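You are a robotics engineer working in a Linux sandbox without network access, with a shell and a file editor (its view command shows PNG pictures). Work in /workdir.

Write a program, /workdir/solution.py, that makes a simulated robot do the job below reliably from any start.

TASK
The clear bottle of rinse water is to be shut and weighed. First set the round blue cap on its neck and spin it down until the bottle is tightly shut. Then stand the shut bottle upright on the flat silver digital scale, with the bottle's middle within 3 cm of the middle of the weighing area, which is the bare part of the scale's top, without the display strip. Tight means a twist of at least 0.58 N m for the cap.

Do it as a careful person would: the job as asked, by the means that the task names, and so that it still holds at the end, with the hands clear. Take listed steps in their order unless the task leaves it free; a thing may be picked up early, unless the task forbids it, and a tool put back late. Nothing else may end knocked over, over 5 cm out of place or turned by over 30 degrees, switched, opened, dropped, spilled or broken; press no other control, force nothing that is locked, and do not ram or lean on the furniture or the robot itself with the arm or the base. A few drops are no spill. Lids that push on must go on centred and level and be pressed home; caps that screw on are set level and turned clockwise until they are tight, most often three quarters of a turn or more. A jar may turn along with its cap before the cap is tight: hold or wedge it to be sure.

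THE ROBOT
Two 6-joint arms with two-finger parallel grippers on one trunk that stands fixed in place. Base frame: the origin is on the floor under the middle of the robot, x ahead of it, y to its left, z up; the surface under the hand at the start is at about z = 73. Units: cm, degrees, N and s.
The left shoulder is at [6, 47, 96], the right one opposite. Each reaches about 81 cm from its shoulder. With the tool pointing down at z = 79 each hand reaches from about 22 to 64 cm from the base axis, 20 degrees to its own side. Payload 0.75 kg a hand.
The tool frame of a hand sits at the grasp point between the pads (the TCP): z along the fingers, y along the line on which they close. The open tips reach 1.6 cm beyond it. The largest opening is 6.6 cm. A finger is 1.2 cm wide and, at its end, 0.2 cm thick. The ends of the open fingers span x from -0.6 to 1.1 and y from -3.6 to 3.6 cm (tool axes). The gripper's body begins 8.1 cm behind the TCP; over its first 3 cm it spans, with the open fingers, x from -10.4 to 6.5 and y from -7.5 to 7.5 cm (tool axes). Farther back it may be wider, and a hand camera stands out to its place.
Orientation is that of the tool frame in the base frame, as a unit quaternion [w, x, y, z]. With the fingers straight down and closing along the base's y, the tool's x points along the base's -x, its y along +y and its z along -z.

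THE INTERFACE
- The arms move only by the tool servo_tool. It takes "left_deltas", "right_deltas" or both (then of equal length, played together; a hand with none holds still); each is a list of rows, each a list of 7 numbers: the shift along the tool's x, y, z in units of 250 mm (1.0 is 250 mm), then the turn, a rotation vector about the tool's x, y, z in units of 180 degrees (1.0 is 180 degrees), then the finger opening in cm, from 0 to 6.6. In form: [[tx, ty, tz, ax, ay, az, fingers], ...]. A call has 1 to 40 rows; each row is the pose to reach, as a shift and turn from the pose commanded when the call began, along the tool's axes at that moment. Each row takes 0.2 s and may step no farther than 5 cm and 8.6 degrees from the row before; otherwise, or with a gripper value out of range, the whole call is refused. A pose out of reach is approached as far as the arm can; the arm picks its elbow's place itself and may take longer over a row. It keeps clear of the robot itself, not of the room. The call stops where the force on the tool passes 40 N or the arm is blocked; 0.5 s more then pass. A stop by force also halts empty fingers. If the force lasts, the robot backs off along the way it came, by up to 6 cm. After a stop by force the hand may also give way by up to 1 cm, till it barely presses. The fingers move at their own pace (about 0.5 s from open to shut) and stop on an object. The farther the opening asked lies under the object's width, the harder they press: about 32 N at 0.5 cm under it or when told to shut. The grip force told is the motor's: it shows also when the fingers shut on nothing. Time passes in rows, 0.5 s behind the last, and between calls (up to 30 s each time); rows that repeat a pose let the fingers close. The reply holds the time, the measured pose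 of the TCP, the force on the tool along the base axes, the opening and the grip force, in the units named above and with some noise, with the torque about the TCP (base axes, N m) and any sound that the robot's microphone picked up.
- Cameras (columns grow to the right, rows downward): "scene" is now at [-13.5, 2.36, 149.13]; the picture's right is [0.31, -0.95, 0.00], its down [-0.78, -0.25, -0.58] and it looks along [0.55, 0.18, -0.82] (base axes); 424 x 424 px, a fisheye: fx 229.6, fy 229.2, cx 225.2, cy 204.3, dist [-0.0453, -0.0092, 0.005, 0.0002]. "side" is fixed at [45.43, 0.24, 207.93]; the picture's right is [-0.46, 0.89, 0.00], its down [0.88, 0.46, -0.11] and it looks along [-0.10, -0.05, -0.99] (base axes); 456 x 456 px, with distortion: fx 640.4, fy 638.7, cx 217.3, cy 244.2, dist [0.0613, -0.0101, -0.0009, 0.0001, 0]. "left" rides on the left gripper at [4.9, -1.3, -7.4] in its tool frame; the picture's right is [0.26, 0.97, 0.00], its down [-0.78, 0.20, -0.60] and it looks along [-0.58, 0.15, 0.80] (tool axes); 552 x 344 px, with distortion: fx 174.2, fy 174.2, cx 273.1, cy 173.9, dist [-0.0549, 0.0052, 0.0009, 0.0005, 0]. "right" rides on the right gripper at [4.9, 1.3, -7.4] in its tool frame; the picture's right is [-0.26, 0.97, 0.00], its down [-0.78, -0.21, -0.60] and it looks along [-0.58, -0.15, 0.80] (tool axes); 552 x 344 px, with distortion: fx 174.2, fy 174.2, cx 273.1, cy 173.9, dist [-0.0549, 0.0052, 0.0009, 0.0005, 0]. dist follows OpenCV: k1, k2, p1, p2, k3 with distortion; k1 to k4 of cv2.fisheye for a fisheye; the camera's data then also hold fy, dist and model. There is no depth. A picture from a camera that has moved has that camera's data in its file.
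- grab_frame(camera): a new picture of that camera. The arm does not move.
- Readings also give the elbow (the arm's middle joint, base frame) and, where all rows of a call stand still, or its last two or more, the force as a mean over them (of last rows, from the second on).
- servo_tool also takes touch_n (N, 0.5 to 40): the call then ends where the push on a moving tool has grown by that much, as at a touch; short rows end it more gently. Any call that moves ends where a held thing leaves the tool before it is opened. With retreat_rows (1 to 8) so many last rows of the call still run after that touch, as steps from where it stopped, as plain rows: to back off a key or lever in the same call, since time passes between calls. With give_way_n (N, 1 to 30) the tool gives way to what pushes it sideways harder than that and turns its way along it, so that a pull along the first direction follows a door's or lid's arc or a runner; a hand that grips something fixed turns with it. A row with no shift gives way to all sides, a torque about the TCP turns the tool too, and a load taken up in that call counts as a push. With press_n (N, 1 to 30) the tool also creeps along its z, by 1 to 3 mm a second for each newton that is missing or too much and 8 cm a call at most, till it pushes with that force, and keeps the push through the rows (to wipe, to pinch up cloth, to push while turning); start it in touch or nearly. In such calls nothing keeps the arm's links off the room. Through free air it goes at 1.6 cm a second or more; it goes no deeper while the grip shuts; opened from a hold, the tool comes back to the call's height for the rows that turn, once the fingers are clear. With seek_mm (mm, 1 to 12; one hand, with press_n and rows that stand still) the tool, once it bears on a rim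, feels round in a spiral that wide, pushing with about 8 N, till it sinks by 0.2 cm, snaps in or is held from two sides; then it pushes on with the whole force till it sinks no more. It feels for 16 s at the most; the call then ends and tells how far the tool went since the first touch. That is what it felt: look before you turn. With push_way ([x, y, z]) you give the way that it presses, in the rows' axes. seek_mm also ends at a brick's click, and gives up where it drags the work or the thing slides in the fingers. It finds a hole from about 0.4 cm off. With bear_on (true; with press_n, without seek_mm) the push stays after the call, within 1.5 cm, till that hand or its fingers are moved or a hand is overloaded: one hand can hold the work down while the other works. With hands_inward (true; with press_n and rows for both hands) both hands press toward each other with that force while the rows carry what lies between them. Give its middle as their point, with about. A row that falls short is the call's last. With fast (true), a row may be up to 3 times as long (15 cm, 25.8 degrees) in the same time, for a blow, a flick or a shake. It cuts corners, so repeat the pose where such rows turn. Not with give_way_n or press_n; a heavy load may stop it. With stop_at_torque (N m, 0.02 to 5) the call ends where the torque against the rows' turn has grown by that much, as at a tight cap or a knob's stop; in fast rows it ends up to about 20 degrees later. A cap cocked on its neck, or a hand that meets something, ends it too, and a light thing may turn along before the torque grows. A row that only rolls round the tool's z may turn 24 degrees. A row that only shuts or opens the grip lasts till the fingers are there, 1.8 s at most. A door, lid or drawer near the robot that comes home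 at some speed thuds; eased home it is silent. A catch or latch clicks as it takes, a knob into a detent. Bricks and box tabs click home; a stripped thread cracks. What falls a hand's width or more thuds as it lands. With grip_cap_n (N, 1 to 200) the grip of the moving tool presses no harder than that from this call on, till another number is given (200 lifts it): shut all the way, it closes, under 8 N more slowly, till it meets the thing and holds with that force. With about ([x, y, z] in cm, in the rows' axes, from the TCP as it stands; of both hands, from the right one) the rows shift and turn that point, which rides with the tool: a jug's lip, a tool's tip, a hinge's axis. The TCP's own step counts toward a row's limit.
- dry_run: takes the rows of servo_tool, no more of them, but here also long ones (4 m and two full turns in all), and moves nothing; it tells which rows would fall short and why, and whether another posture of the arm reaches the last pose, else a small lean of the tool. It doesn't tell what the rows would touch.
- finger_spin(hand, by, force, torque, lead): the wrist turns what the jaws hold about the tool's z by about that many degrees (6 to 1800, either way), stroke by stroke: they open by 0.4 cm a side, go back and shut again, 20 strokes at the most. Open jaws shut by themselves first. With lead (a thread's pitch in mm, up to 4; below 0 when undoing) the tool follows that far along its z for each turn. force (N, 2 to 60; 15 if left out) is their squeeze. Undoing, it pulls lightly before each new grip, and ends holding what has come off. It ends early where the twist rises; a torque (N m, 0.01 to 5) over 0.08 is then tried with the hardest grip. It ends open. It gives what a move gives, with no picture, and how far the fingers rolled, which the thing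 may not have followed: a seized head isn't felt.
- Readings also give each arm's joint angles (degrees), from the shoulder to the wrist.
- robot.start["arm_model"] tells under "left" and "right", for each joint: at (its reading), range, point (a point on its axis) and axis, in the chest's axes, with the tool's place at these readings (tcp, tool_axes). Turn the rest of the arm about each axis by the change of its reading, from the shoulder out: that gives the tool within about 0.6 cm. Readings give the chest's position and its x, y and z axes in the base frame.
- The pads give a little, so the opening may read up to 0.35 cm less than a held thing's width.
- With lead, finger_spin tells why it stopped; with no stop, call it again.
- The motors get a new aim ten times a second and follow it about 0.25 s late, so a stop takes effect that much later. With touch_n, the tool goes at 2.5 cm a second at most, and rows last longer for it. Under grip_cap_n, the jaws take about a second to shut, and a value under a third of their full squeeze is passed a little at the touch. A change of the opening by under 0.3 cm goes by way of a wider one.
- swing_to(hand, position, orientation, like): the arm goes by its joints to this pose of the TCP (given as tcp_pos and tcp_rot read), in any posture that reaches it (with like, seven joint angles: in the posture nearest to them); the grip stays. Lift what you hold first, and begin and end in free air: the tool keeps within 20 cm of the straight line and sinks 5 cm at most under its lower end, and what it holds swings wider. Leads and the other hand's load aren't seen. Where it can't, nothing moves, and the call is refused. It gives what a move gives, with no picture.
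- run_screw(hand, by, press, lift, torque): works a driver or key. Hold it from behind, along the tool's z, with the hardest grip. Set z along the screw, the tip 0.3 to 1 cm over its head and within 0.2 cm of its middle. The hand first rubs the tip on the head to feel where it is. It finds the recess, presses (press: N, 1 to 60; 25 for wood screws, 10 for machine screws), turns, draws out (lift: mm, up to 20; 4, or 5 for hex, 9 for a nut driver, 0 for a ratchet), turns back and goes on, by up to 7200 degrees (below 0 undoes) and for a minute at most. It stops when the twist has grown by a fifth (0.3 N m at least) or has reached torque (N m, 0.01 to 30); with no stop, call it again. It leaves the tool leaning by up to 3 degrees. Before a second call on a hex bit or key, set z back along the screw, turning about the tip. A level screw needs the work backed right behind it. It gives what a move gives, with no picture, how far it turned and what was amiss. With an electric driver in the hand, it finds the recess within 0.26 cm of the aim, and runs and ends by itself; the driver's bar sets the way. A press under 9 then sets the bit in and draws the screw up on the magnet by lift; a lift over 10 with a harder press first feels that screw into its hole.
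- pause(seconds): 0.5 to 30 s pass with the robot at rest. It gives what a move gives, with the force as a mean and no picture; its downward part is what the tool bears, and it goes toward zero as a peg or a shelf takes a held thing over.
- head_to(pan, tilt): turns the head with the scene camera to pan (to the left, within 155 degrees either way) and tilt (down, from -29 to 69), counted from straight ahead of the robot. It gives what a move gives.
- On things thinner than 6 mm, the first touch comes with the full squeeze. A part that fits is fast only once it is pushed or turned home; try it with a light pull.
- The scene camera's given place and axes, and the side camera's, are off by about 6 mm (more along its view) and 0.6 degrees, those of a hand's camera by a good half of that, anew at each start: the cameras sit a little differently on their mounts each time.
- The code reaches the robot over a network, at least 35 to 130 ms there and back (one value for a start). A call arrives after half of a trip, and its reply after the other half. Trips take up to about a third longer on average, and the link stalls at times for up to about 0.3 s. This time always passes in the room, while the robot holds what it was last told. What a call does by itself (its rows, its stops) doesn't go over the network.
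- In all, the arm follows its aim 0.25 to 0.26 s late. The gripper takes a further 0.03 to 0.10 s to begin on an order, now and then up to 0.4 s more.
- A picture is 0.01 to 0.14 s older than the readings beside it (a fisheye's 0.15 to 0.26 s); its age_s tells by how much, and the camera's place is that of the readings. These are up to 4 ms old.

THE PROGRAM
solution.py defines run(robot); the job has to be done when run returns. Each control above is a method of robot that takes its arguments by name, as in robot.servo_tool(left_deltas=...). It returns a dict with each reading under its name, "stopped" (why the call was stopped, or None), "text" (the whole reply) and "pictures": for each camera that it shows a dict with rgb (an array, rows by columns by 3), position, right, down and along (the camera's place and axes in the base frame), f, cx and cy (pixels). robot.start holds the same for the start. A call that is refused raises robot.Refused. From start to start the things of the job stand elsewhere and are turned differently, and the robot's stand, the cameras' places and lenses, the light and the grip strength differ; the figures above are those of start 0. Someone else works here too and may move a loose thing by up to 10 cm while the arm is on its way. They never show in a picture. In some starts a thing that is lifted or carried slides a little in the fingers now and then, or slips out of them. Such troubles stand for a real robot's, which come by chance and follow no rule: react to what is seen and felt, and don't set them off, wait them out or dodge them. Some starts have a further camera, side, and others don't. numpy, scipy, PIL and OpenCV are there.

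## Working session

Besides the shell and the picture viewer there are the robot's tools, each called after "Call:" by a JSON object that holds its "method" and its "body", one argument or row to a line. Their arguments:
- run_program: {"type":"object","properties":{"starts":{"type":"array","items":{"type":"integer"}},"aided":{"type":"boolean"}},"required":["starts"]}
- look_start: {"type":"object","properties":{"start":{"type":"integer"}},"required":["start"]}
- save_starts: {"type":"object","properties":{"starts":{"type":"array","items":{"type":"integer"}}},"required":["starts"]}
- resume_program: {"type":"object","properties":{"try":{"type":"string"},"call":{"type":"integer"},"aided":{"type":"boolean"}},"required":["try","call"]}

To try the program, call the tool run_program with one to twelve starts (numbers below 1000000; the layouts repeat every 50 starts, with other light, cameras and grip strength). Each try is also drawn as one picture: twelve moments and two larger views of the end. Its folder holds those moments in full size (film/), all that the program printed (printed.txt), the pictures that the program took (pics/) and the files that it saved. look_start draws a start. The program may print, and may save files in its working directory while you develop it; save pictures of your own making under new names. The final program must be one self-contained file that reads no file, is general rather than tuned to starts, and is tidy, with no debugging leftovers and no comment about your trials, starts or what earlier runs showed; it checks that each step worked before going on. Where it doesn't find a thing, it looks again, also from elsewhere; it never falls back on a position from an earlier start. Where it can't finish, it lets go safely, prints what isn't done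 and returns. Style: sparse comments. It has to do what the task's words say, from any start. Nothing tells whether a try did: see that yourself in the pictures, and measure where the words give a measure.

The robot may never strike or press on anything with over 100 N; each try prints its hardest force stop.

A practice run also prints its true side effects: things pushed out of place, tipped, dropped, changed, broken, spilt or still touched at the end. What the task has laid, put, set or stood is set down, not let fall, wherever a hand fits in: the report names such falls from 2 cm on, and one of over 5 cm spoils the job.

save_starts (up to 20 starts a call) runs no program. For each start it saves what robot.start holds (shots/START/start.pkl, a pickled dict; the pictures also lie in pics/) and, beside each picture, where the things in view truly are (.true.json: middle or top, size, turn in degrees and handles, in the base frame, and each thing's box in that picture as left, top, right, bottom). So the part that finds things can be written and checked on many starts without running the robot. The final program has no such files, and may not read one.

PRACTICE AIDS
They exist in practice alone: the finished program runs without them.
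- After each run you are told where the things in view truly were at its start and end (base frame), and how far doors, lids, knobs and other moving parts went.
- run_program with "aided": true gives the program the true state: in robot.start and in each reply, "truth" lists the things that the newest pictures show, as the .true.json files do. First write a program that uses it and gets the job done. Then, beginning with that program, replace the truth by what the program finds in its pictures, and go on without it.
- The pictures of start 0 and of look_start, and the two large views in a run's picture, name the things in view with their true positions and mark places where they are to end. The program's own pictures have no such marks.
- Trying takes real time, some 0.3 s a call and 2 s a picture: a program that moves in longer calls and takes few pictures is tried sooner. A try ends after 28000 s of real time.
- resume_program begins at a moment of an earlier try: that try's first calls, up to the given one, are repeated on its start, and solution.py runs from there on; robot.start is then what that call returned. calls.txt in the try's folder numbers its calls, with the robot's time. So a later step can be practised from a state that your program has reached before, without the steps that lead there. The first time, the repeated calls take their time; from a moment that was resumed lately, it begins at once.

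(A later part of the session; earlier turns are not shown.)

Call:
{"method": "run_program", "body": {
  "starts": [150,251,352,453,554,655,757,858,960,1062,1164,1266],
  "aided": true
}}

```text
start 150: the program ran to its end; ended at 222 s after 149 calls; force stops 0; side effects: none; picture: runs/023_start150/film.png
truly, at the start (base frame, cm): lab bottle middle [45.5, -5.5, 79.8], turned -32.0 degrees; digital scale pan top [49.3, -24.2, 74.8], turned -90.0 degrees; cap middle [44.0, 13.0, 74.3], turned -90.0 degrees; hex key middle [64.0, 6.8, 73.2], turned -70.0 degrees; digital scale tare button middle [38.9, -29.7, 74.9], slid to -0.0 (shut 0.0, open 0.2); glass tube middle [65.0, -6.8, 78.8], turned -90.0 degrees; digital scale middle [47.5, -24.2, 73.9], turned -90.0 degrees; glass tube middle [65.0, -14.0, 78.8], turned -90.0 degrees; blue tube stand middle [65.0, -14.2, 75.5], turned -90.0 degrees
truly, at the end (base frame, cm): lab bottle middle [49.3, -24.1, 81.6], turned -49.0 degrees; digital scale pan top [49.3, -24.2, 74.8], turned -90.0 degrees; cap middle [49.3, -24.1, 87.7], turned -121.0 degrees; digital scale tare button middle [38.9, -29.7, 74.9], slid to -0.0 (shut 0.0, open 0.2); digital scale middle [47.5, -24.2, 73.9], turned -90.0 degrees; reject pot middle [66.5, -38.2, 77.3], turned -90.0 degrees; pipette comb middle [65.0, 54.0, 81.5], turned -90.0 degrees; glass tube middle [65.0, -14.0, 78.8], turned -90.0 degrees; lint-free wipe middle [67.5, 28.7, 73.1], its own corners [[60.2, 36.6, 73.1], [59.8, 21.8, 73.2], [74.5, 21.1, 73.1], [74.9, 35.8, 73.1]], 100% lying open; blue tube stand middle [65.0, -14.2, 75.5], turned -90.0 degrees; glass tube middle [80.5, -32.0, 95.5], turned -90.0 degrees; glass tube middle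 [80.5, -29.2, 95.5], turned -90.0 degrees; glass tube middle [80.5, -26.4, 95.5], turned -90.0 degrees; glass tube middle [65.0, -6.8, 78.8], turned -90.0 degrees; glass tube middle [80.5, -23.5, 95.5], turned -90.0 degrees; glass tube middle [80.5, -20.7, 95.5], turned -90.0 degrees
truly, parts that move: digital scale tare button slides from 0 (shut) to 2 (open) mm: -0 at the start, -0 to -0 on the way, -0 at the end; main switch turns from 0 (shut) to 90 (open) degrees: 90 at the start, 90 to 90 on the way, 90 at the end; middle left machine door turns from 0 (shut) to 100 (open) degrees: 0 at the start, 0 to 0 on the way, 0 at the end; far left machine door turns from 0 (shut) to 100 (open) degrees: 0 at the start, 0 to 0 on the way, 0 at the end; reset button slides from 0 (shut) to 4 (open) mm: -0 at the start, -0 to -0 on the way, -0 at the end; feed button slides from 0 (shut) to 4 (open) mm: -0 at the start, -0 to -0 on the way, -0 at the end

start 251: the program ran to its end; ended at 202 s after 130 calls; force stops 0; side effects: none; picture: runs/023_start251/film.png
truly, at the start (base frame, cm): lab bottle middle [34.4, 2.5, 79.8], turned 99.0 degrees; digital scale pan top [48.3, -21.0, 74.8], turned -90.0 degrees; digital scale tare button middle [37.9, -26.5, 74.9], slid to -0.0 (shut 0.0, open 0.2); digital scale middle [46.5, -21.0, 73.9], turned -90.0 degrees; cap middle [39.0, 13.0, 74.3], turned -90.0 degrees; glass tube middle [64.0, -10.8, 78.8], turned -90.0 degrees; glass tube middle [64.0, -3.6, 78.8], turned -90.0 degrees; blue tube stand middle [64.0, -11.0, 75.5], turned -90.0 degrees; glass tube middle [75.3, -6.8, 101.0], turned -90.0 degrees; glass tube middle [75.5, -15.0, 95.5], turned -90.0 degrees; glass tube middle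 [75.3, -4.0, 101.0], turned -90.0 degrees; glass tube middle [75.5, -17.8, 95.5], turned -90.0 degrees; glass tube middle [75.3, -1.2, 101.0], turned -90.0 degrees; glass tube middle [75.5, -20.7, 95.5], turned -90.0 degrees; glass tube middle [75.3, 1.7, 101.0], turned -90.0 degrees; hex key middle [63.0, 10.0, 73.2], turned -70.0 degrees
truly, at the end (base frame, cm): lab bottle middle [48.1, -21.1, 81.6], turned 71.0 degrees; digital scale pan top [48.3, -21.0, 74.8], turned -90.0 degrees; cap middle [48.1, -21.1, 87.7], turned -169.0 degrees; digital scale tare button middle [37.9, -26.5, 74.9], slid to -0.0 (shut 0.0, open 0.2); digital scale middle [46.5, -21.0, 73.9], turned -90.0 degrees; pipette comb middle [60.0, 54.0, 81.5], turned -90.0 degrees; reject pot middle [65.5, -35.0, 77.3], turned -90.0 degrees; lint-free wipe middle [62.5, 28.7, 73.1], its own corners [[55.2, 36.6, 73.1], [54.8, 21.8, 73.2], [69.5, 21.1, 73.1], [69.9, 35.8, 73.1]], 100% lying open; feed button middle [60.0, -61.0, 79.8], slid to -0.0 (shut 0.0, open 0.4); glass tube middle [75.5, -32.0, 95.5], turned -90.0 degrees; glass tube middle [75.5, -29.2, 95.5], turned -90.0 degrees; glass tube middle [75.5, -26.4, 95.5], turned -90.0 degrees; glass tube middle [75.5, -23.5, 95.5], turned -90.0 degrees; main switch middle [68.2, -55.5, 80.4], turned to 90.0 degrees (shut 0.0, open 90.0); glass tube middle [64.0, -10.8, 78.8], turned -90.0 degrees; glass tube middle [75.5, -20.7, 95.5], turned -90.0 degrees
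truly, parts that move: digital scale tare button slides from 0 (shut) to 2 (open) mm: -0 at the start, -0 to -0 on the way, -0 at the end; main switch turns from 0 (shut) to 90 (open) degrees: 90 at the start, 90 to 90 on the way, 90 at the end; middle left machine door turns from 0 (shut) to 100 (open) degrees: 0 at the start, 0 to 0 on the way, 0 at the end; far left machine door turns from 0 (shut) to 100 (open) degrees: 0 at the start, 0 to 0 on the way, 0 at the end; reset button slides from 0 (shut) to 4 (open) mm: -0 at the start, -0 to -0 on the way, -0 at the end; feed button slides from 0 (shut) to 4 (open) mm: -0 at the start, -0 to -0 on the way, -0 at the end

start 352: the program ran to its end; ended at 246 s after 167 calls; force stops 0; side effects: none; picture: runs/023_start352/film.png
truly, at the start (base frame, cm): lab bottle middle [43.5, -16.3, 79.8], turned 104.0 degrees; digital scale pan top [39.3, -30.6, 74.8], turned -90.0 degrees; cap middle [34.0, 13.0, 74.3], turned -90.0 degrees; digital scale middle [37.5, -30.6, 73.9], turned -90.0 degrees; digital scale tare button middle [28.9, -36.1, 74.9], slid to -0.0 (shut 0.0, open 0.2); glass tube middle [55.0, -13.2, 78.8], turned -90.0 degrees; hex key middle [54.0, 0.4, 73.2], turned -70.0 degrees; glass tube middle [55.0, -20.4, 78.8], turned -90.0 degrees; blue tube stand middle [55.0, -20.6, 75.5], turned -90.0 degrees; glass tube middle [70.3, -1.1, 101.0], turned -90.0 degrees; glass tube middle [70.3, 1.7, 101.0], turned -90.0 degrees; glass tube middle [70.3, -4.0, 101.0], turned -90.0 degrees; glass tube middle [70.3, 4.5, 101.0], turned -90.0 degrees; glass tube middle [70.3, -6.8, 101.0], turned -90.0 degrees; glass tube middle [70.3, 7.4, 101.0], turned -90.0 degrees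; glass tube middle [70.5, -26.4, 95.5], turned -90.0 degrees
truly, at the end (base frame, cm): lab bottle middle [39.6, -30.3, 81.6], turned 92.0 degrees; digital scale pan top [39.3, -30.6, 74.8], turned -90.0 degrees; cap middle [39.6, -30.3, 87.7], turned -123.0 degrees; digital scale middle [37.5, -30.6, 73.9], turned -90.0 degrees; digital scale tare button middle [28.9, -36.1, 74.9], slid to -0.0 (shut 0.0, open 0.2); reject pot middle [56.5, -44.6, 77.3], turned -90.0 degrees; glass tube middle [55.0, -20.4, 78.8], turned -90.0 degrees; pipette comb middle [55.0, 54.0, 81.5], turned -90.0 degrees; blue tube stand middle [55.0, -20.6, 75.5], turned -90.0 degrees; lint-free wipe middle [57.5, 28.7, 73.1], its own corners [[50.2, 36.6, 73.1], [49.8, 21.8, 73.2], [64.5, 21.1, 73.1], [64.9, 35.8, 73.1]], 100% lying open; glass tube middle [70.5, -32.0, 95.5], turned -90.0 degrees; glass tube middle [55.0, -13.2, 78.8], turned -90.0 degrees; glass tube middle [70.5, -29.2, 95.5], turned -90.0 degrees; feed button middle [55.0, -61.0, 79.8], slid to -0.0 (shut 0.0, open 0.4); glass tube middle [70.5, -26.4, 95.5], turned -90.0 degrees; glass tube middle [70.5, -23.5, 95.5], turned -90.0 degrees
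truly, parts that move: digital scale tare button slides from 0 (shut) to 2 (open) mm: -0 at the start, -0 to -0 on the way, -0 at the end; feed button slides from 0 (shut) to 4 (open) mm: -0 at the start, -0 to -0 on the way, -0 at the end; main switch turns from 0 (shut) to 90 (open) degrees: 90 at the start, 90 to 90 on the way, 90 at the end; far left machine door turns from 0 (shut) to 100 (open) degrees: 0 at the start, 0 to 0 on the way, 0 at the end; reset button slides from 0 (shut) to 4 (open) mm: -0 at the start, -0 to -0 on the way, -0 at the end
the bottle has slid in the fingers

start 453: the program ran to its end; ended at 237 s after 150 calls; force stops 0; side effects: none; picture: runs/023_start453/film.png
truly, at the start (base frame, cm): lab bottle middle [52.0, -5.4, 79.8], turned -111.0 degrees; digital scale pan top [45.4, -26.0, 74.8], turned -90.0 degrees; cap middle [44.0, 8.0, 74.3], turned -90.0 degrees; digital scale middle [43.6, -26.0, 73.9], turned -90.0 degrees; digital scale tare button middle [35.0, -31.5, 74.9], slid to -0.0 (shut 0.0, open 0.2); glass tube middle [61.1, -15.8, 78.8], turned -90.0 degrees; glass tube middle [61.1, -8.6, 78.8], turned -90.0 degrees; blue tube stand middle [61.1, -16.0, 75.5], turned -90.0 degrees; hex key middle [60.1, 5.0, 73.2], turned -70.0 degrees; reject pot middle [62.6, -40.0, 77.3], turned -90.0 degrees; glass tube middle [80.5, -20.0, 95.5], turned -90.0 degrees; glass tube middle [80.5, -22.8, 95.5], turned -90.0 degrees; glass tube middle [80.5, -25.7, 95.5], turned -90.0 degrees; glass tube middle [80.3, -11.8, 101.0], turned -90.0 degrees; glass tube middle [80.5, -28.5, 95.5], turned -90.0 degrees; glass tube middle [80.3, -9.0, 101.0], turned -90.0 degrees
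truly, at the end (base frame, cm): lab bottle middle [45.3, -25.9, 81.6], turned -130.0 degrees; digital scale pan top [45.4, -26.0, 74.8], turned -90.0 degrees; cap middle [45.3, -25.9, 87.7], turned -139.0 degrees; digital scale tare button middle [35.0, -31.5, 74.9], slid to -0.0 (shut 0.0, open 0.2); digital scale middle [43.6, -26.0, 73.9], turned -90.0 degrees; reject pot middle [62.6, -40.0, 77.3], turned -90.0 degrees; pipette comb middle [65.0, 49.0, 81.5], turned -90.0 degrees; glass tube middle [61.1, -15.8, 78.8], turned -90.0 degrees; blue tube stand middle [61.1, -16.0, 75.5], turned -90.0 degrees; glass tube middle [61.1, -8.6, 78.8], turned -90.0 degrees; lint-free wipe middle [67.5, 23.7, 73.1], its own corners [[60.2, 31.6, 73.1], [59.8, 16.8, 73.2], [74.5, 16.1, 73.1], [74.9, 30.8, 73.1]], 100% lying open; glass tube middle [80.5, -37.0, 95.5], turned -90.0 degrees; glass tube middle [80.5, -34.2, 95.5], turned -90.0 degrees; glass tube middle [80.5, -31.4, 95.5], turned -90.0 degrees; glass tube middle [80.5, -28.5, 95.5], turned -90.0 degrees; glass tube middle [80.5, -25.7, 95.5], turned -90.0 degrees
truly, parts that move: digital scale tare button slides from 0 (shut) to 2 (open) mm: -0 at the start, -0 to -0 on the way, -0 at the end; middle left machine door turns from 0 (shut) to 100 (open) degrees: 0 at the start, 0 to 0 on the way, 0 at the end; far left machine door turns from 0 (shut) to 100 (open) degrees: 0 at the start, 0 to 0 on the way, 0 at the end; reset button slides from 0 (shut) to 4 (open) mm: -0 at the start, -0 to -0 on the way, -0 at the end; feed button slides from 0 (shut) to 4 (open) mm: -0 at the start, -0 to -0 on the way, -0 at the end

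start 554: the program ran to its end; ended at 240 s after 155 calls; force stops 0; side effects: none; picture: runs/023_start554/film.png
truly, at the start (base frame, cm): lab bottle middle [48.8, -1.8, 79.8], turned 125.0 degrees; digital scale pan top [49.3, -24.8, 74.8], turned -90.0 degrees; digital scale tare button middle [38.9, -30.3, 74.9], slid to -0.0 (shut 0.0, open 0.2); cap middle [44.0, 13.0, 74.3], turned -90.0 degrees; digital scale middle [47.5, -24.8, 73.9], turned -90.0 degrees; glass tube middle [65.0, -14.6, 78.8], turned -90.0 degrees; glass tube middle [65.0, -7.4, 78.8], turned -90.0 degrees; blue tube stand middle [65.0, -14.8, 75.5], turned -90.0 degrees; hex key middle [64.0, 6.2, 73.2], turned -70.0 degrees
truly, at the end (base frame, cm): lab bottle middle [49.4, -24.7, 81.6], turned 106.0 degrees; digital scale pan top [49.3, -24.8, 74.8], turned -90.0 degrees; cap middle [49.4, -24.7, 87.7], turned -119.0 degrees; digital scale tare button middle [38.9, -30.3, 74.9], slid to -0.0 (shut 0.0, open 0.2); digital scale middle [47.5, -24.8, 73.9], turned -90.0 degrees; reject pot middle [66.5, -38.8, 77.3], turned -90.0 degrees; pipette comb middle [65.0, 54.0, 81.5], turned -90.0 degrees; glass tube middle [65.0, -14.6, 78.8], turned -90.0 degrees; lint-free wipe middle [67.5, 28.7, 73.1], its own corners [[60.2, 36.6, 73.1], [59.8, 21.8, 73.2], [74.5, 21.1, 73.1], [74.9, 35.8, 73.1]], 100% lying open; blue tube stand middle [65.0, -14.8, 75.5], turned -90.0 degrees; glass tube middle [80.5, -32.0, 95.5], turned -90.0 degrees; glass tube middle [65.0, -7.4, 78.8], turned -90.0 degrees; glass tube middle [80.5, -29.2, 95.5], turned -90.0 degrees; main switch middle [73.2, -55.5, 80.4], turned to 90.0 degrees (shut 0.0, open 90.0); glass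 tube middle [80.5, -26.4, 95.5], turned -90.0 degrees; glass tube middle [80.5, -23.5, 95.5], turned -90.0 degrees
truly, parts that move: digital scale tare button slides from 0 (shut) to 2 (open) mm: -0 at the start, -0 to -0 on the way, -0 at the end; reset button slides from 0 (shut) to 4 (open) mm: -0 at the start, -0 to -0 on the way, -0 at the end; main switch turns from 0 (shut) to 90 (open) degrees: 90 at the start, 90 to 90 on the way, 90 at the end; middle left machine door turns from 0 (shut) to 100 (open) degrees: 0 at the start, 0 to 0 on the way, 0 at the end; far left machine door turns from 0 (shut) to 100 (open) degrees: 0 at the start, 0 to 0 on the way, 0 at the end; feed button slides from 0 (shut) to 4 (open) mm: -0 at the start, -0 to -0 on the way, -0 at the end

start 655: the program ran to its end; ended at 389 s after 268 calls; force stops 0; side effects: none; picture: runs/023_start655/film.png
truly, at the start (base frame, cm): lab bottle middle [38.9, -6.1, 79.8], turned -13.0 degrees; digital scale pan top [49.3, -28.9, 74.8], turned -90.0 degrees; cap middle [44.0, 13.0, 74.3], turned -90.0 degrees; digital scale tare button middle [38.9, -34.4, 74.9], slid to -0.0 (shut 0.0, open 0.2); digital scale middle [47.5, -28.9, 73.9], turned -90.0 degrees; glass tube middle [65.0, -18.7, 78.8], turned -90.0 degrees; glass tube middle [65.0, -11.5, 78.8], turned -90.0 degrees; hex key middle [64.0, 2.1, 73.2], turned -70.0 degrees; blue tube stand middle [65.0, -18.9, 75.5], turned -90.0 degrees
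truly, at the end (base frame, cm): lab bottle middle [49.4, -29.1, 81.6], turned -52.0 degrees; digital scale pan top [49.3, -28.9, 74.8], turned -90.0 degrees; cap middle [49.4, -29.1, 87.7], turned -116.0 degrees; digital scale tare button middle [38.9, -34.4, 74.9], slid to -0.0 (shut 0.0, open 0.2); digital scale middle [47.5, -28.9, 73.9], turned -90.0 degrees; reject pot middle [66.5, -42.9, 77.3], turned -90.0 degrees; pipette comb middle [65.0, 54.0, 81.5], turned -90.0 degrees; glass tube middle [65.0, -18.7, 78.8], turned -90.0 degrees; reset button middle [65.0, -55.0, 79.8], slid to -0.0 (shut 0.0, open 0.4); blue tube stand middle [65.0, -18.9, 75.5], turned -90.0 degrees; lint-free wipe middle [67.5, 28.7, 73.1], its own corners [[60.2, 36.6, 73.1], [59.8, 21.9, 73.2], [74.5, 21.1, 73.1], [74.9, 35.8, 73.1]], 100% lying open; glass tube middle [65.0, -11.5, 78.8], turned -90.0 degrees; glass tube middle [80.5, -32.0, 95.5], turned -90.0 degrees; glass tube middle [80.5, -29.2, 95.5], turned -90.0 degrees; main switch middle [73.2, -55.5, 80.4], turned to 90.0 degrees (shut 0.0, open 90.0); glass tube middle [80.5, -26.3, 95.5], turned -90.0 degrees
truly, parts that move: digital scale tare button slides from 0 (shut) to 2 (open) mm: -0 at the start, -0 to -0 on the way, -0 at the end; reset button slides from 0 (shut) to 4 (open) mm: -0 at the start, -0 to -0 on the way, -0 at the end; feed button slides from 0 (shut) to 4 (open) mm: -0 at the start, -0 to -0 on the way, -0 at the end; main switch turns from 0 (shut) to 90 (open) degrees: 90 at the start, 90 to 90 on the way, 90 at the end; middle left machine door turns from 0 (shut) to 100 (open) degrees: 0 at the start, 0 to 0 on the way, 0 at the end; far left machine door turns from 0 (shut) to 100 (open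) degrees: 0 at the start, 0 to 0 on the way, 0 at the end
the right arm stopped in row 8 (right hand): the held thing left the tool; the commanded pose is now the measured one
the right arm stopped in row 12 (right hand): the held thing left the tool; the commanded pose is now the measured one
the right arm stopped in row 8 (right hand): the held thing left the tool; the commanded pose is now the measured one

start 757: the program ran to its end; ended at 220 s after 144 calls; force stops 0; side effects: none; picture: runs/023_start757/film.png
truly, at the start (base frame, cm): lab bottle middle [38.2, -5.7, 79.8], turned 76.0 degrees; digital scale pan top [35.2, -21.0, 74.8], turned -90.0 degrees; cap middle [34.0, 13.0, 74.3], turned -90.0 degrees; glass tube middle [50.9, -3.6, 78.8], turned -90.0 degrees; hex key middle [49.9, 10.0, 73.2], turned -70.0 degrees; digital scale middle [33.4, -21.0, 73.9], turned -90.0 degrees; glass tube middle [50.9, -10.8, 78.8], turned -90.0 degrees; digital scale tare button middle [24.8, -26.5, 74.9], slid to -0.0 (shut 0.0, open 0.2); blue tube stand middle [50.9, -11.0, 75.5], turned -90.0 degrees; glass tube middle [70.3, 7.4, 101.0], turned -90.0 degrees; glass tube middle [70.3, 10.2, 101.0], turned -90.0 degrees; glass tube middle [70.3, 4.5, 101.0], turned -90.0 degrees; glass tube middle [70.3, 1.7, 101.0], turned -90.0 degrees; glass tube middle [70.3, -1.1, 101.0], turned -90.0 degrees; glass tube middle [70.3, -4.0, 101.0], turned -90.0 degrees; glass tube middle [70.3, -6.8, 101.0], turned -90.0 degrees
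truly, at the end (base frame, cm): lab bottle middle [34.9, -21.1, 81.6], turned 68.0 degrees; digital scale pan top [35.2, -21.0, 74.8], turned -90.0 degrees; cap middle [34.9, -21.1, 87.7], turned -122.0 degrees; reject pot middle [52.4, -35.0, 77.3], turned -90.0 degrees; digital scale tare button middle [24.8, -26.5, 74.9], slid to -0.0 (shut 0.0, open 0.2); digital scale middle [33.4, -21.0, 73.9], turned -90.0 degrees; pipette comb middle [55.0, 54.0, 81.5], turned -90.0 degrees; reset button middle [55.0, -55.0, 79.8], slid to -0.0 (shut 0.0, open 0.4); lint-free wipe middle [57.5, 28.7, 73.1], its own corners [[50.2, 36.6, 73.1], [49.8, 21.8, 73.2], [64.5, 21.1, 73.1], [64.9, 35.8, 73.1]], 100% lying open; glass tube middle [70.5, -32.0, 95.5], turned -90.0 degrees; glass tube middle [50.9, -10.8, 78.8], turned -90.0 degrees; glass tube middle [70.5, -29.2, 95.5], turned -90.0 degrees; glass tube middle [70.5, -26.4, 95.5], turned -90.0 degrees; glass tube middle [70.5, -23.5, 95.5], turned -90.0 degrees; feed button middle [55.0, -61.0, 79.8], slid to -0.0 (shut 0.0, open 0.4); glass tube middle [73.5, -32.0, 95.5], turned -90.0 degrees
truly, parts that move: digital scale tare button slides from 0 (shut) to 2 (open) mm: -0 at the start, -0 to -0 on the way, -0 at the end; main switch turns from 0 (shut) to 90 (open) degrees: 90 at the start, 90 to 90 on the way, 90 at the end; far left machine door turns from 0 (shut) to 100 (open) degrees: 0 at the start, 0 to 0 on the way, 0 at the end; reset button slides from 0 (shut) to 4 (open) mm: -0 at the start, -0 to -0 on the way, -0 at the end; feed button slides from 0 (shut) to 4 (open) mm: -0 at the start, -0 to -0 on the way, -0 at the end

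start 858: the program ran to its end; ended at 285 s after 177 calls; force stops 1, the hardest at 40 N; side effects: none; picture: runs/023_start858/film.png
truly, at the start (base frame, cm): lab bottle middle [54.2, 3.4, 79.8], turned 169.0 degrees; digital scale pan top [51.4, -26.0, 74.8], turned -90.0 degrees; cap middle [39.0, 8.0, 74.3], turned -90.0 degrees; digital scale tare button middle [41.0, -31.5, 74.9], slid to -0.0 (shut 0.0, open 0.2); digital scale middle [49.6, -26.0, 73.9], turned -90.0 degrees; glass tube middle [75.3, 5.2, 101.0], turned -90.0 degrees; glass tube middle [75.3, 2.4, 101.0], turned -90.0 degrees; lint-free wipe middle [62.5, 23.7, 73.1], its own corners [[55.2, 31.6, 73.1], [54.8, 16.8, 73.2], [69.5, 16.1, 73.1], [69.9, 30.8, 73.1]], 100% lying open; glass tube middle [75.3, -0.5, 101.0], turned -90.0 degrees
truly, at the end (base frame, cm): lab bottle middle [51.1, -26.1, 81.6], turned 148.0 degrees; digital scale pan top [51.4, -26.0, 74.8], turned -90.0 degrees; cap middle [51.1, -26.1, 87.7], turned -158.0 degrees; digital scale tare button middle [41.0, -31.5, 74.9], slid to -0.0 (shut 0.0, open 0.2); digital scale middle [49.6, -26.0, 73.9], turned -90.0 degrees; pipette comb middle [60.0, 49.0, 81.5], turned -90.0 degrees; reject pot middle [68.5, -40.0, 77.3], turned -90.0 degrees; lint-free wipe middle [62.5, 23.7, 73.1], its own corners [[55.2, 31.6, 73.1], [54.8, 16.8, 73.2], [69.5, 16.1, 73.1], [69.9, 30.8, 73.1]], 100% lying open; glass tube middle [75.5, -37.0, 95.5], turned -90.0 degrees; glass tube middle [75.5, -34.2, 95.5], turned -90.0 degrees; glass tube middle [75.5, -31.4, 95.5], turned -90.0 degrees; glass tube middle [75.5, -28.5, 95.5], turned -90.0 degrees; glass tube middle [75.5, -25.7, 95.5], turned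 -90.0 degrees; glass tube middle [67.1, -15.8, 78.8], turned -90.0 degrees; glass tube middle [75.5, -22.8, 95.5], turned -90.0 degrees; glass tube middle [78.6, -34.2, 95.5], turned -90.0 degrees
truly, parts that move: digital scale tare button slides from 0 (shut) to 2 (open) mm: -0 at the start, -0 to -0 on the way, -0 at the end; middle left machine door turns from 0 (shut) to 100 (open) degrees: 0 at the start, 0 to 0 on the way, 0 at the end; far left machine door turns from 0 (shut) to 100 (open) degrees: 0 at the start, 0 to 0 on the way, 0 at the end; main switch turns from 0 (shut) to 90 (open) degrees: 90 at the start, 90 to 90 on the way, 90 at the end; reset button slides from 0 (shut) to 4 (open) mm: -0 at the start, -0 to -0 on the way, -0 at the end
the bottle has slid in the fingers

start 960: the program ran to its end; ended at 242 s after 147 calls; force stops 0; side effects: none; picture: runs/023_start960/film.png
truly, at the start (base frame, cm): lab bottle middle [39.9, 3.9, 79.8], turned -50.0 degrees; digital scale pan top [49.3, -19.5, 74.8], turned -90.0 degrees; digital scale tare button middle [38.9, -25.0, 74.9], slid to -0.0 (shut 0.0, open 0.2); cap middle [44.0, 18.0, 74.3], turned -90.0 degrees; digital scale middle [47.5, -19.5, 73.9], turned -90.0 degrees; glass tube middle [65.0, -9.3, 78.8], turned -90.0 degrees; glass tube middle [65.0, -2.1, 78.8], turned -90.0 degrees; hex key middle [64.0, 11.5, 73.2], turned -70.0 degrees; blue tube stand middle [65.0, -9.5, 75.5], turned -90.0 degrees
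truly, at the end (base frame, cm): lab bottle middle [48.9, -19.7, 81.6], turned -74.0 degrees; digital scale pan top [49.3, -19.5, 74.8], turned -90.0 degrees; cap middle [48.9, -19.7, 87.7], turned -115.0 degrees; digital scale tare button middle [38.9, -25.0, 74.9], slid to -0.0 (shut 0.0, open 0.2); digital scale middle [47.5, -19.5, 73.9], turned -90.0 degrees; reject pot middle [66.5, -33.5, 77.3], turned -90.0 degrees; feed button middle [65.0, -56.0, 79.8], slid to -0.0 (shut 0.0, open 0.4); lint-free wipe middle [67.5, 33.7, 73.1], its own corners [[60.2, 41.6, 73.1], [59.8, 26.8, 73.2], [74.5, 26.1, 73.1], [74.9, 40.8, 73.1]], 100% lying open; pipette comb middle [65.0, 59.0, 81.5], turned -90.0 degrees; main switch middle [73.2, -50.5, 80.4], turned to 90.0 degrees (shut 0.0, open 90.0); glass tube middle [65.0, -9.3, 78.8], turned -90.0 degrees; glass tube middle [80.5, -27.0, 95.5], turned -90.0 degrees; hex key middle [64.0, 11.5, 73.2], turned -70.0 degrees; blue tube stand middle [65.0, -9.5, 75.5], turned -90.0 degrees; glass tube middle [80.5, -24.2, 95.5], turned -90.0 degrees
truly, parts that move: digital scale tare button slides from 0 (shut) to 2 (open) mm: -0 at the start, -0 to -0 on the way, -0 at the end; feed button slides from 0 (shut) to 4 (open) mm: -0 at the start, -0 to -0 on the way, -0 at the end; swap button slides from 0 (shut) to 4 (open) mm: -0 at the start, -0 to -0 on the way, -0 at the end; main switch turns from 0 (shut) to 90 (open) degrees: 90 at the start, 90 to 90 on the way, 90 at the end; middle left machine door turns from 0 (shut) to 100 (open) degrees: 0 at the start, 0 to 0 on the way, 0 at the end; far left machine door turns from 0 (shut) to 100 (open) degrees: 0 at the start, 0 to 0 on the way, 0 at the end; reset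 button slides from 0 (shut) to 4 (open) mm: -0 at the start, -0 to -0 on the way, -0 at the end

start 1062: the program ran to its end; ended at 220 s after 147 calls; force stops 0; side effects: none; picture: runs/023_start1062/film.png
truly, at the start (base frame, cm): lab bottle middle [33.9, -1.2, 79.8], turned -90.0 degrees; digital scale pan top [40.3, -16.0, 74.8], turned -90.0 degrees; cap middle [39.0, 18.0, 74.3], turned -90.0 degrees; digital scale tare button middle [29.9, -21.5, 74.9], slid to -0.0 (shut 0.0, open 0.2); digital scale middle [38.5, -16.0, 73.9], turned -90.0 degrees; glass tube middle [56.0, 1.4, 78.8], turned -90.0 degrees; hex key middle [55.0, 15.0, 73.2], turned -70.0 degrees; glass tube middle [56.0, -5.8, 78.8], turned -90.0 degrees; glass tube middle [75.3, 15.2, 101.0], turned -90.0 degrees; glass tube middle [75.3, 12.4, 101.0], turned -90.0 degrees; glass tube middle [75.3, 9.5, 101.0], turned -90.0 degrees; glass tube middle [75.3, 6.7, 101.0], turned -90.0 degrees
truly, at the end (base frame, cm): lab bottle middle [40.1, -15.9, 81.6], turned -104.0 degrees; digital scale pan top [40.3, -16.0, 74.8], turned -90.0 degrees; cap middle [40.1, -15.9, 87.7], turned -120.0 degrees; digital scale tare button middle [29.9, -21.5, 74.9], slid to -0.0 (shut 0.0, open 0.2); reject pot middle [57.5, -30.0, 77.3], turned -90.0 degrees; digital scale middle [38.5, -16.0, 73.9], turned -90.0 degrees; lint-free wipe middle [62.5, 33.7, 73.1], its own corners [[55.2, 41.6, 73.1], [54.8, 26.9, 73.2], [69.5, 26.1, 73.1], [69.9, 40.8, 73.1]], 100% lying open; pipette comb middle [60.0, 59.0, 81.5], turned -90.0 degrees; hex key middle [55.0, 15.0, 73.2], turned -70.0 degrees; swap button middle [60.0, -62.0, 79.8], slid to -0.0 (shut 0.0, open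 0.4); glass tube middle [75.5, -27.0, 95.5], turned -90.0 degrees; glass tube middle [56.0, -5.8, 78.8], turned -90.0 degrees; glass tube middle [75.5, -24.2, 95.5], turned -90.0 degrees; glass tube middle [75.5, -21.3, 95.5], turned -90.0 degrees; glass tube middle [75.5, -18.5, 95.5], turned -90.0 degrees; glass tube middle [78.6, -27.0, 95.5], turned -90.0 degrees
truly, parts that move: digital scale tare button slides from 0 (shut) to 2 (open) mm: -0 at the start, -0 to -0 on the way, -0 at the end; main switch turns from 0 (shut) to 90 (open) degrees: 90 at the start, 90 to 90 on the way, 90 at the end; middle left machine door turns from 0 (shut) to 100 (open) degrees: 0 at the start, 0 to 0 on the way, 0 at the end; far left machine door turns from 0 (shut) to 100 (open) degrees: 0 at the start, 0 to 0 on the way, 0 at the end; reset button slides from 0 (shut) to 4 (open) mm: -0 at the start, -0 to -0 on the way, -0 at the end; swap button slides from 0 (shut) to 4 (open) mm: -0 at the start, -0 to -0 on the way, -0 at the end

start 1164: the program ran to its end; ended at 233 s after 145 calls; force stops 0; side effects: none; picture: runs/023_start1164/film.png
truly, at the start (base frame, cm): lab bottle middle [41.0, 2.7, 79.8], turned 177.0 degrees; digital scale pan top [49.3, -26.4, 74.8], turned -90.0 degrees; cap middle [44.0, 13.0, 74.3], turned -90.0 degrees; digital scale tare button middle [38.9, -31.9, 74.9], slid to -0.0 (shut 0.0, open 0.2); digital scale middle [47.5, -26.4, 73.9], turned -90.0 degrees; glass tube middle [65.0, -16.2, 78.8], turned -90.0 degrees; glass tube middle [65.0, -9.0, 78.8], turned -90.0 degrees; blue tube stand middle [65.0, -16.4, 75.5], turned -90.0 degrees; hex key middle [64.0, 4.6, 73.2], turned -70.0 degrees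; glass tube middle [80.5, -20.7, 95.5], turned -90.0 degrees; glass tube middle [80.5, -23.5, 95.5], turned -90.0 degrees; glass tube middle [80.5, -17.8, 95.5], turned -90.0 degrees; glass tube middle [80.5, -26.4, 95.5], turned -90.0 degrees; reject pot middle [66.5, -40.4, 77.3], turned -90.0 degrees; glass tube middle [80.5, -15.0, 95.5], turned -90.0 degrees
truly, at the end (base frame, cm): lab bottle middle [49.5, -26.6, 81.6], turned 146.0 degrees; digital scale pan top [49.3, -26.4, 74.8], turned -90.0 degrees; cap middle [49.5, -26.6, 87.7], turned 161.0 degrees; digital scale tare button middle [38.9, -31.9, 74.9], slid to -0.0 (shut 0.0, open 0.2); digital scale middle [47.5, -26.4, 73.9], turned -90.0 degrees; reject pot middle [66.5, -40.4, 77.3], turned -90.0 degrees; pipette comb middle [65.0, 54.0, 81.5], turned -90.0 degrees; glass tube middle [65.0, -16.2, 78.8], turned -90.0 degrees; reset button middle [65.0, -55.0, 79.8], slid to -0.0 (shut 0.0, open 0.4); lint-free wipe middle [67.5, 28.7, 73.1], its own corners [[60.2, 36.6, 73.1], [59.8, 21.8, 73.2], [74.5, 21.1, 73.1], [74.9, 35.8, 73.1]], 100% lying open; blue tube stand middle [65.0, -16.4, 75.5], turned -90.0 degrees; feed button middle [65.0, -61.0, 79.8], slid to -0.0 (shut 0.0, open 0.4); glass tube middle [65.0, -9.0, 78.8], turned -90.0 degrees; glass tube middle [80.5, -32.0, 95.5], turned -90.0 degrees; glass tube middle [80.5, -29.2, 95.5], turned -90.0 degrees; glass tube middle [80.5, -26.4, 95.5], turned -90.0 degrees
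truly, parts that move: digital scale tare button slides from 0 (shut) to 2 (open) mm: -0 at the start, -0 to -0 on the way, -0 at the end; reset button slides from 0 (shut) to 4 (open) mm: -0 at the start, -0 to -0 on the way, -0 at the end; feed button slides from 0 (shut) to 4 (open) mm: -0 at the start, -0 to -0 on the way, -0 at the end; main switch turns from 0 (shut) to 90 (open) degrees: 90 at the start, 90 to 90 on the way, 90 at the end; swap button slides from 0 (shut) to 4 (open) mm: -0 at the start, -0 to -0 on the way, -0 at the end; middle left machine door turns from 0 (shut) to 100 (open) degrees: 0 at the start, 0 to 0 on the way, 0 at the end; far left machine door turns from 0 (shut) to 100 (open) degrees: 0 at the start, 0 to 0 on the way, 0 at the end

start 1266: the program ran to its end; ended at 229 s after 148 calls; force stops 0; side effects: none; picture: runs/023_start1266/film.png
truly, at the start (base frame, cm): lab bottle middle [46.8, -0.3, 79.8], turned 28.0 degrees; digital scale pan top [44.3, -27.9, 74.8], turned -90.0 degrees; cap middle [39.0, 13.0, 74.3], turned -90.0 degrees; hex key middle [59.0, 3.1, 73.2], turned -70.0 degrees; glass tube middle [60.0, -10.5, 78.8], turned -90.0 degrees; digital scale tare button middle [33.9, -33.4, 74.9], slid to -0.0 (shut 0.0, open 0.2); digital scale middle [42.5, -27.9, 73.9], turned -90.0 degrees; glass tube middle [75.3, 10.2, 101.0], turned -90.0 degrees; glass tube middle [60.0, -17.7, 78.8], turned -90.0 degrees; glass tube middle [75.3, 7.4, 101.0], turned -90.0 degrees; glass tube middle [75.3, 4.5, 101.0], turned -90.0 degrees; glass tube middle [75.3, 1.7, 101.0], turned -90.0 degrees; lint-free wipe middle [62.5, 28.7, 73.1], its own corners [[55.2, 36.6, 73.1], [54.8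, 21.9, 73.2], [69.5, 21.1, 73.1], [69.9, 35.8, 73.1]], 100% lying open; glass tube middle [75.3, -1.1, 101.0], turned -90.0 degrees; glass tube middle [75.3, -4.0, 101.0], turned -90.0 degrees; blue tube stand middle [60.0, -17.9, 75.5], turned -90.0 degrees
truly, at the end (base frame, cm): lab bottle middle [44.0, -27.6, 81.6], turned 4.0 degrees; digital scale pan top [44.3, -27.9, 74.8], turned -90.0 degrees; cap middle [44.0, -27.6, 87.7], turned -132.0 degrees; digital scale tare button middle [33.9, -33.4, 74.9], slid to -0.0 (shut 0.0, open 0.2); digital scale middle [42.5, -27.9, 73.9], turned -90.0 degrees; reject pot middle [61.5, -41.9, 77.3], turned -90.0 degrees; pipette comb middle [60.0, 54.0, 81.5], turned -90.0 degrees; glass tube middle [60.0, -17.7, 78.8], turned -90.0 degrees; lint-free wipe middle [62.5, 28.7, 73.1], its own corners [[55.2, 36.6, 73.1], [54.8, 21.9, 73.2], [69.5, 21.1, 73.1], [69.9, 35.8, 73.1]], 100% lying open; blue tube stand middle [60.0, -17.9, 75.5], turned -90.0 degrees; feed button middle [60.0, -61.0, 79.8], slid to -0.0 (shut 0.0, open 0.4); glass tube middle [75.5, -32.0, 95.5], turned -90.0 degrees; glass tube middle [60.0, -10.5, 78.8], turned -90.0 degrees; glass tube middle [75.5, -29.2, 95.5], turned -90.0 degrees; glass tube middle [75.5, -26.3, 95.5], turned -90.0 degrees; main switch middle [68.2, -55.5, 80.4], turned to 90.0 degrees (shut 0.0, open 90.0)
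truly, parts that move: digital scale tare button slides from 0 (shut) to 2 (open) mm: -0 at the start, -0 to -0 on the way, -0 at the end; main switch turns from 0 (shut) to 90 (open) degrees: 90 at the start, 90 to 90 on the way, 90 at the end; middle left machine door turns from 0 (shut) to 100 (open) degrees: 0 at the start, 0 to 0 on the way, 0 at the end; far left machine door turns from 0 (shut) to 100 (open) degrees: 0 at the start, 0 to 0 on the way, 0 at the end; reset button slides from 0 (shut) to 4 (open) mm: -0 at the start, -0 to -0 on the way, -0 at the end; feed button slides from 0 (shut) to 4 (open) mm: -0 at the start, -0 to -0 on the way, -0 at the end
```

```bash
cd /workdir && python3 rep.py 023
```

```text
== 023_start150 hold 6.54 32.3; tilt 4.34; on 86.59; 415.2 [0. 0.58 0.68 0.81 0.96 1.09] rw 6.54; slid -0.68 0.76; slid -0.67 0.76; slid -0.61 0.81; slid -0.67 0.8 off centre [-0.21 -0.15 12.9] [0.19 0.06 12.9]
== 023_start251 hold 6.58 29.4; on 86.43; 430.3 [0. 0.61 0.76 0.89 0.92 0.63 0.71 0.97 1.11] rw 6.54 off centre [0.21 -0.3 12.9] [0.1 -0.11 12.9]
== 023_start352 hold 6.57 32.3; tilt -7.28; on 86.67; 412.7 [0. 0.52 0.62 0.8 0.91 0.99] rw 6.54; slid 1.92 1.0; 
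   !! #128 pic right T[33.4, 3.6, 85.9] y-88.0 t the bottle has slid in the fingers ['T[33.4, 3.6, 85.9] y-88.0 t0 T[33.4, 3.6, 79.8] y127.0 t0']
    off centre [1.38 0.02 12.9] [0.09 0.13 12.9]
== 023_start453 hold 6.56 32.2; on 86.47; 429.0 [0. 0.56 0.58 0.74 0.78 0.85 1.01] rw 6.43; slid -1.06 0.61; slid -1.12 0.57; slid -1.09 0.61; slid -1.03 0.57 off centre [-0.75 -0.03 12.9] [0.35 -0.2 12.9]
== 023_start554 hold 6.59 31.8; on 86.48; 413.4 [0. 0.62 0.77 0.9 1.] rw 6.55; SWING#118; slid -0.8 0.73; slid -0.78 0.72; slid -0.72 0.78; slid -0.79 0.8 off centre [0.05 -0.03 12.9] [0.25 -0.03 12.9]
== 023_start655 SLIP#33; 
   !!  #33 t46.7 r [40.17 0.59 88.12] j6 3.6 F [ the right arm stopped in row 8 (right hand): the held thing left the tool; the commanded pose is now t ['T[46.0, 29.9, 76.8] y-76.0 t3 T[39.1, -5.4, 79.8] y-15.0 t0']
   ; SLIP#69; 
   !!  #69 t99.9 r [40.41 6.87 87.57] j6 3.4 F [ the right arm stopped in row 12 (right hand): the held thing left the tool; the commanded pose is now  ['T[45.5, 30.3, 76.7] y-76.0 t0 T[41.0, 1.4, 79.8] y-20.0 t0']
   ; SLIP#108; 
   !!  #108 t156.8 r [40.85 8.8 89.26] j6 2.9 F  the right arm stopped in row 8 (right hand): the held thing left the tool; the commanded pose is now t ['T[45.6, 29.8, 77.0] y-76.0 t0 T[41.3, 5.6, 79.8] y-19.0 t0']
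   ; hold 6.56 32.0; on 86.42; 429.0 [0. 0.61 0.72 0.78 0.69 0.57 0.69 0.91 0.96] rw 6.56; SWING#231; slid -1.03 0.73; slid -1.01 0.69; slid -0.99 0.7; slid -0.98 0.66; SWING#263 off centre [-0.54 1.07 12.9] [0.36 -0.44 12.9]
== 023_start757 hold 6.55 32.7; on 86.45; 428.5 [0. 0.56 0.66 0.78 0.8 0.97 1.08] rw 6.47 off centre [-0.08 0.27 12.9] [0.34 -0.18 12.9]
== 023_start858 FSTOP#40; hold 6.55 31.5; tilt 5.53; on 86.58; 414.6 [0. 0.58 0.75 0.85 0.98 1.07] rw 6.5; slid 0.87 1.0; 
   !! #134 pic right T[36.3, 5.3, 85.9] y-122.0  the bottle has slid in the fingers ['T[36.3, 5.4, 85.9] y-122.0 t0 T[36.3, 5.3, 79.9] y-177.0 t0']
    off centre [-0.51 0.11 12.9] [0.02 -0.2 12.9]
== 023_start960 hold 6.57 31.9; on 86.48; 415.2 [0. 0.71 0.77 0.87 0.99] rw 6.54; slid -0.49 0.78; slid -0.48 0.78; slid -0.46 0.77; SWING#142 off centre [-0.43 -0.21 12.9] [0.13 -0.23 12.9]
== 023_start1062 hold 6.57 32.0; on 86.53; 426.7 [0. 0.56 0.69 0.77 0.85 0.96 1.03] rw 6.54 off centre [-0.89 0.39 12.9] [0.23 0.03 12.9]
== 023_start1164 hold 6.56 32.7; on 86.57; 430.1 [0. 0.53 0.7 0.89 0.93 1.09] rw 6.51; slid -0.69 0.76; slid -0.71 0.67; slid -0.69 0.69; slid -0.7 0.73 off centre [-0.42 -1.75 12.9] [0.44 -0.36 12.9]
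== 023_start1266 hold 6.58 32.7; on 86.63; 411.1 [0. 0.57 0.58 0.76 0.86 0.98 1.04] rw 6.47 off centre [-0.69 -0.16 12.9] [-0.41 0.33 12.9]
```

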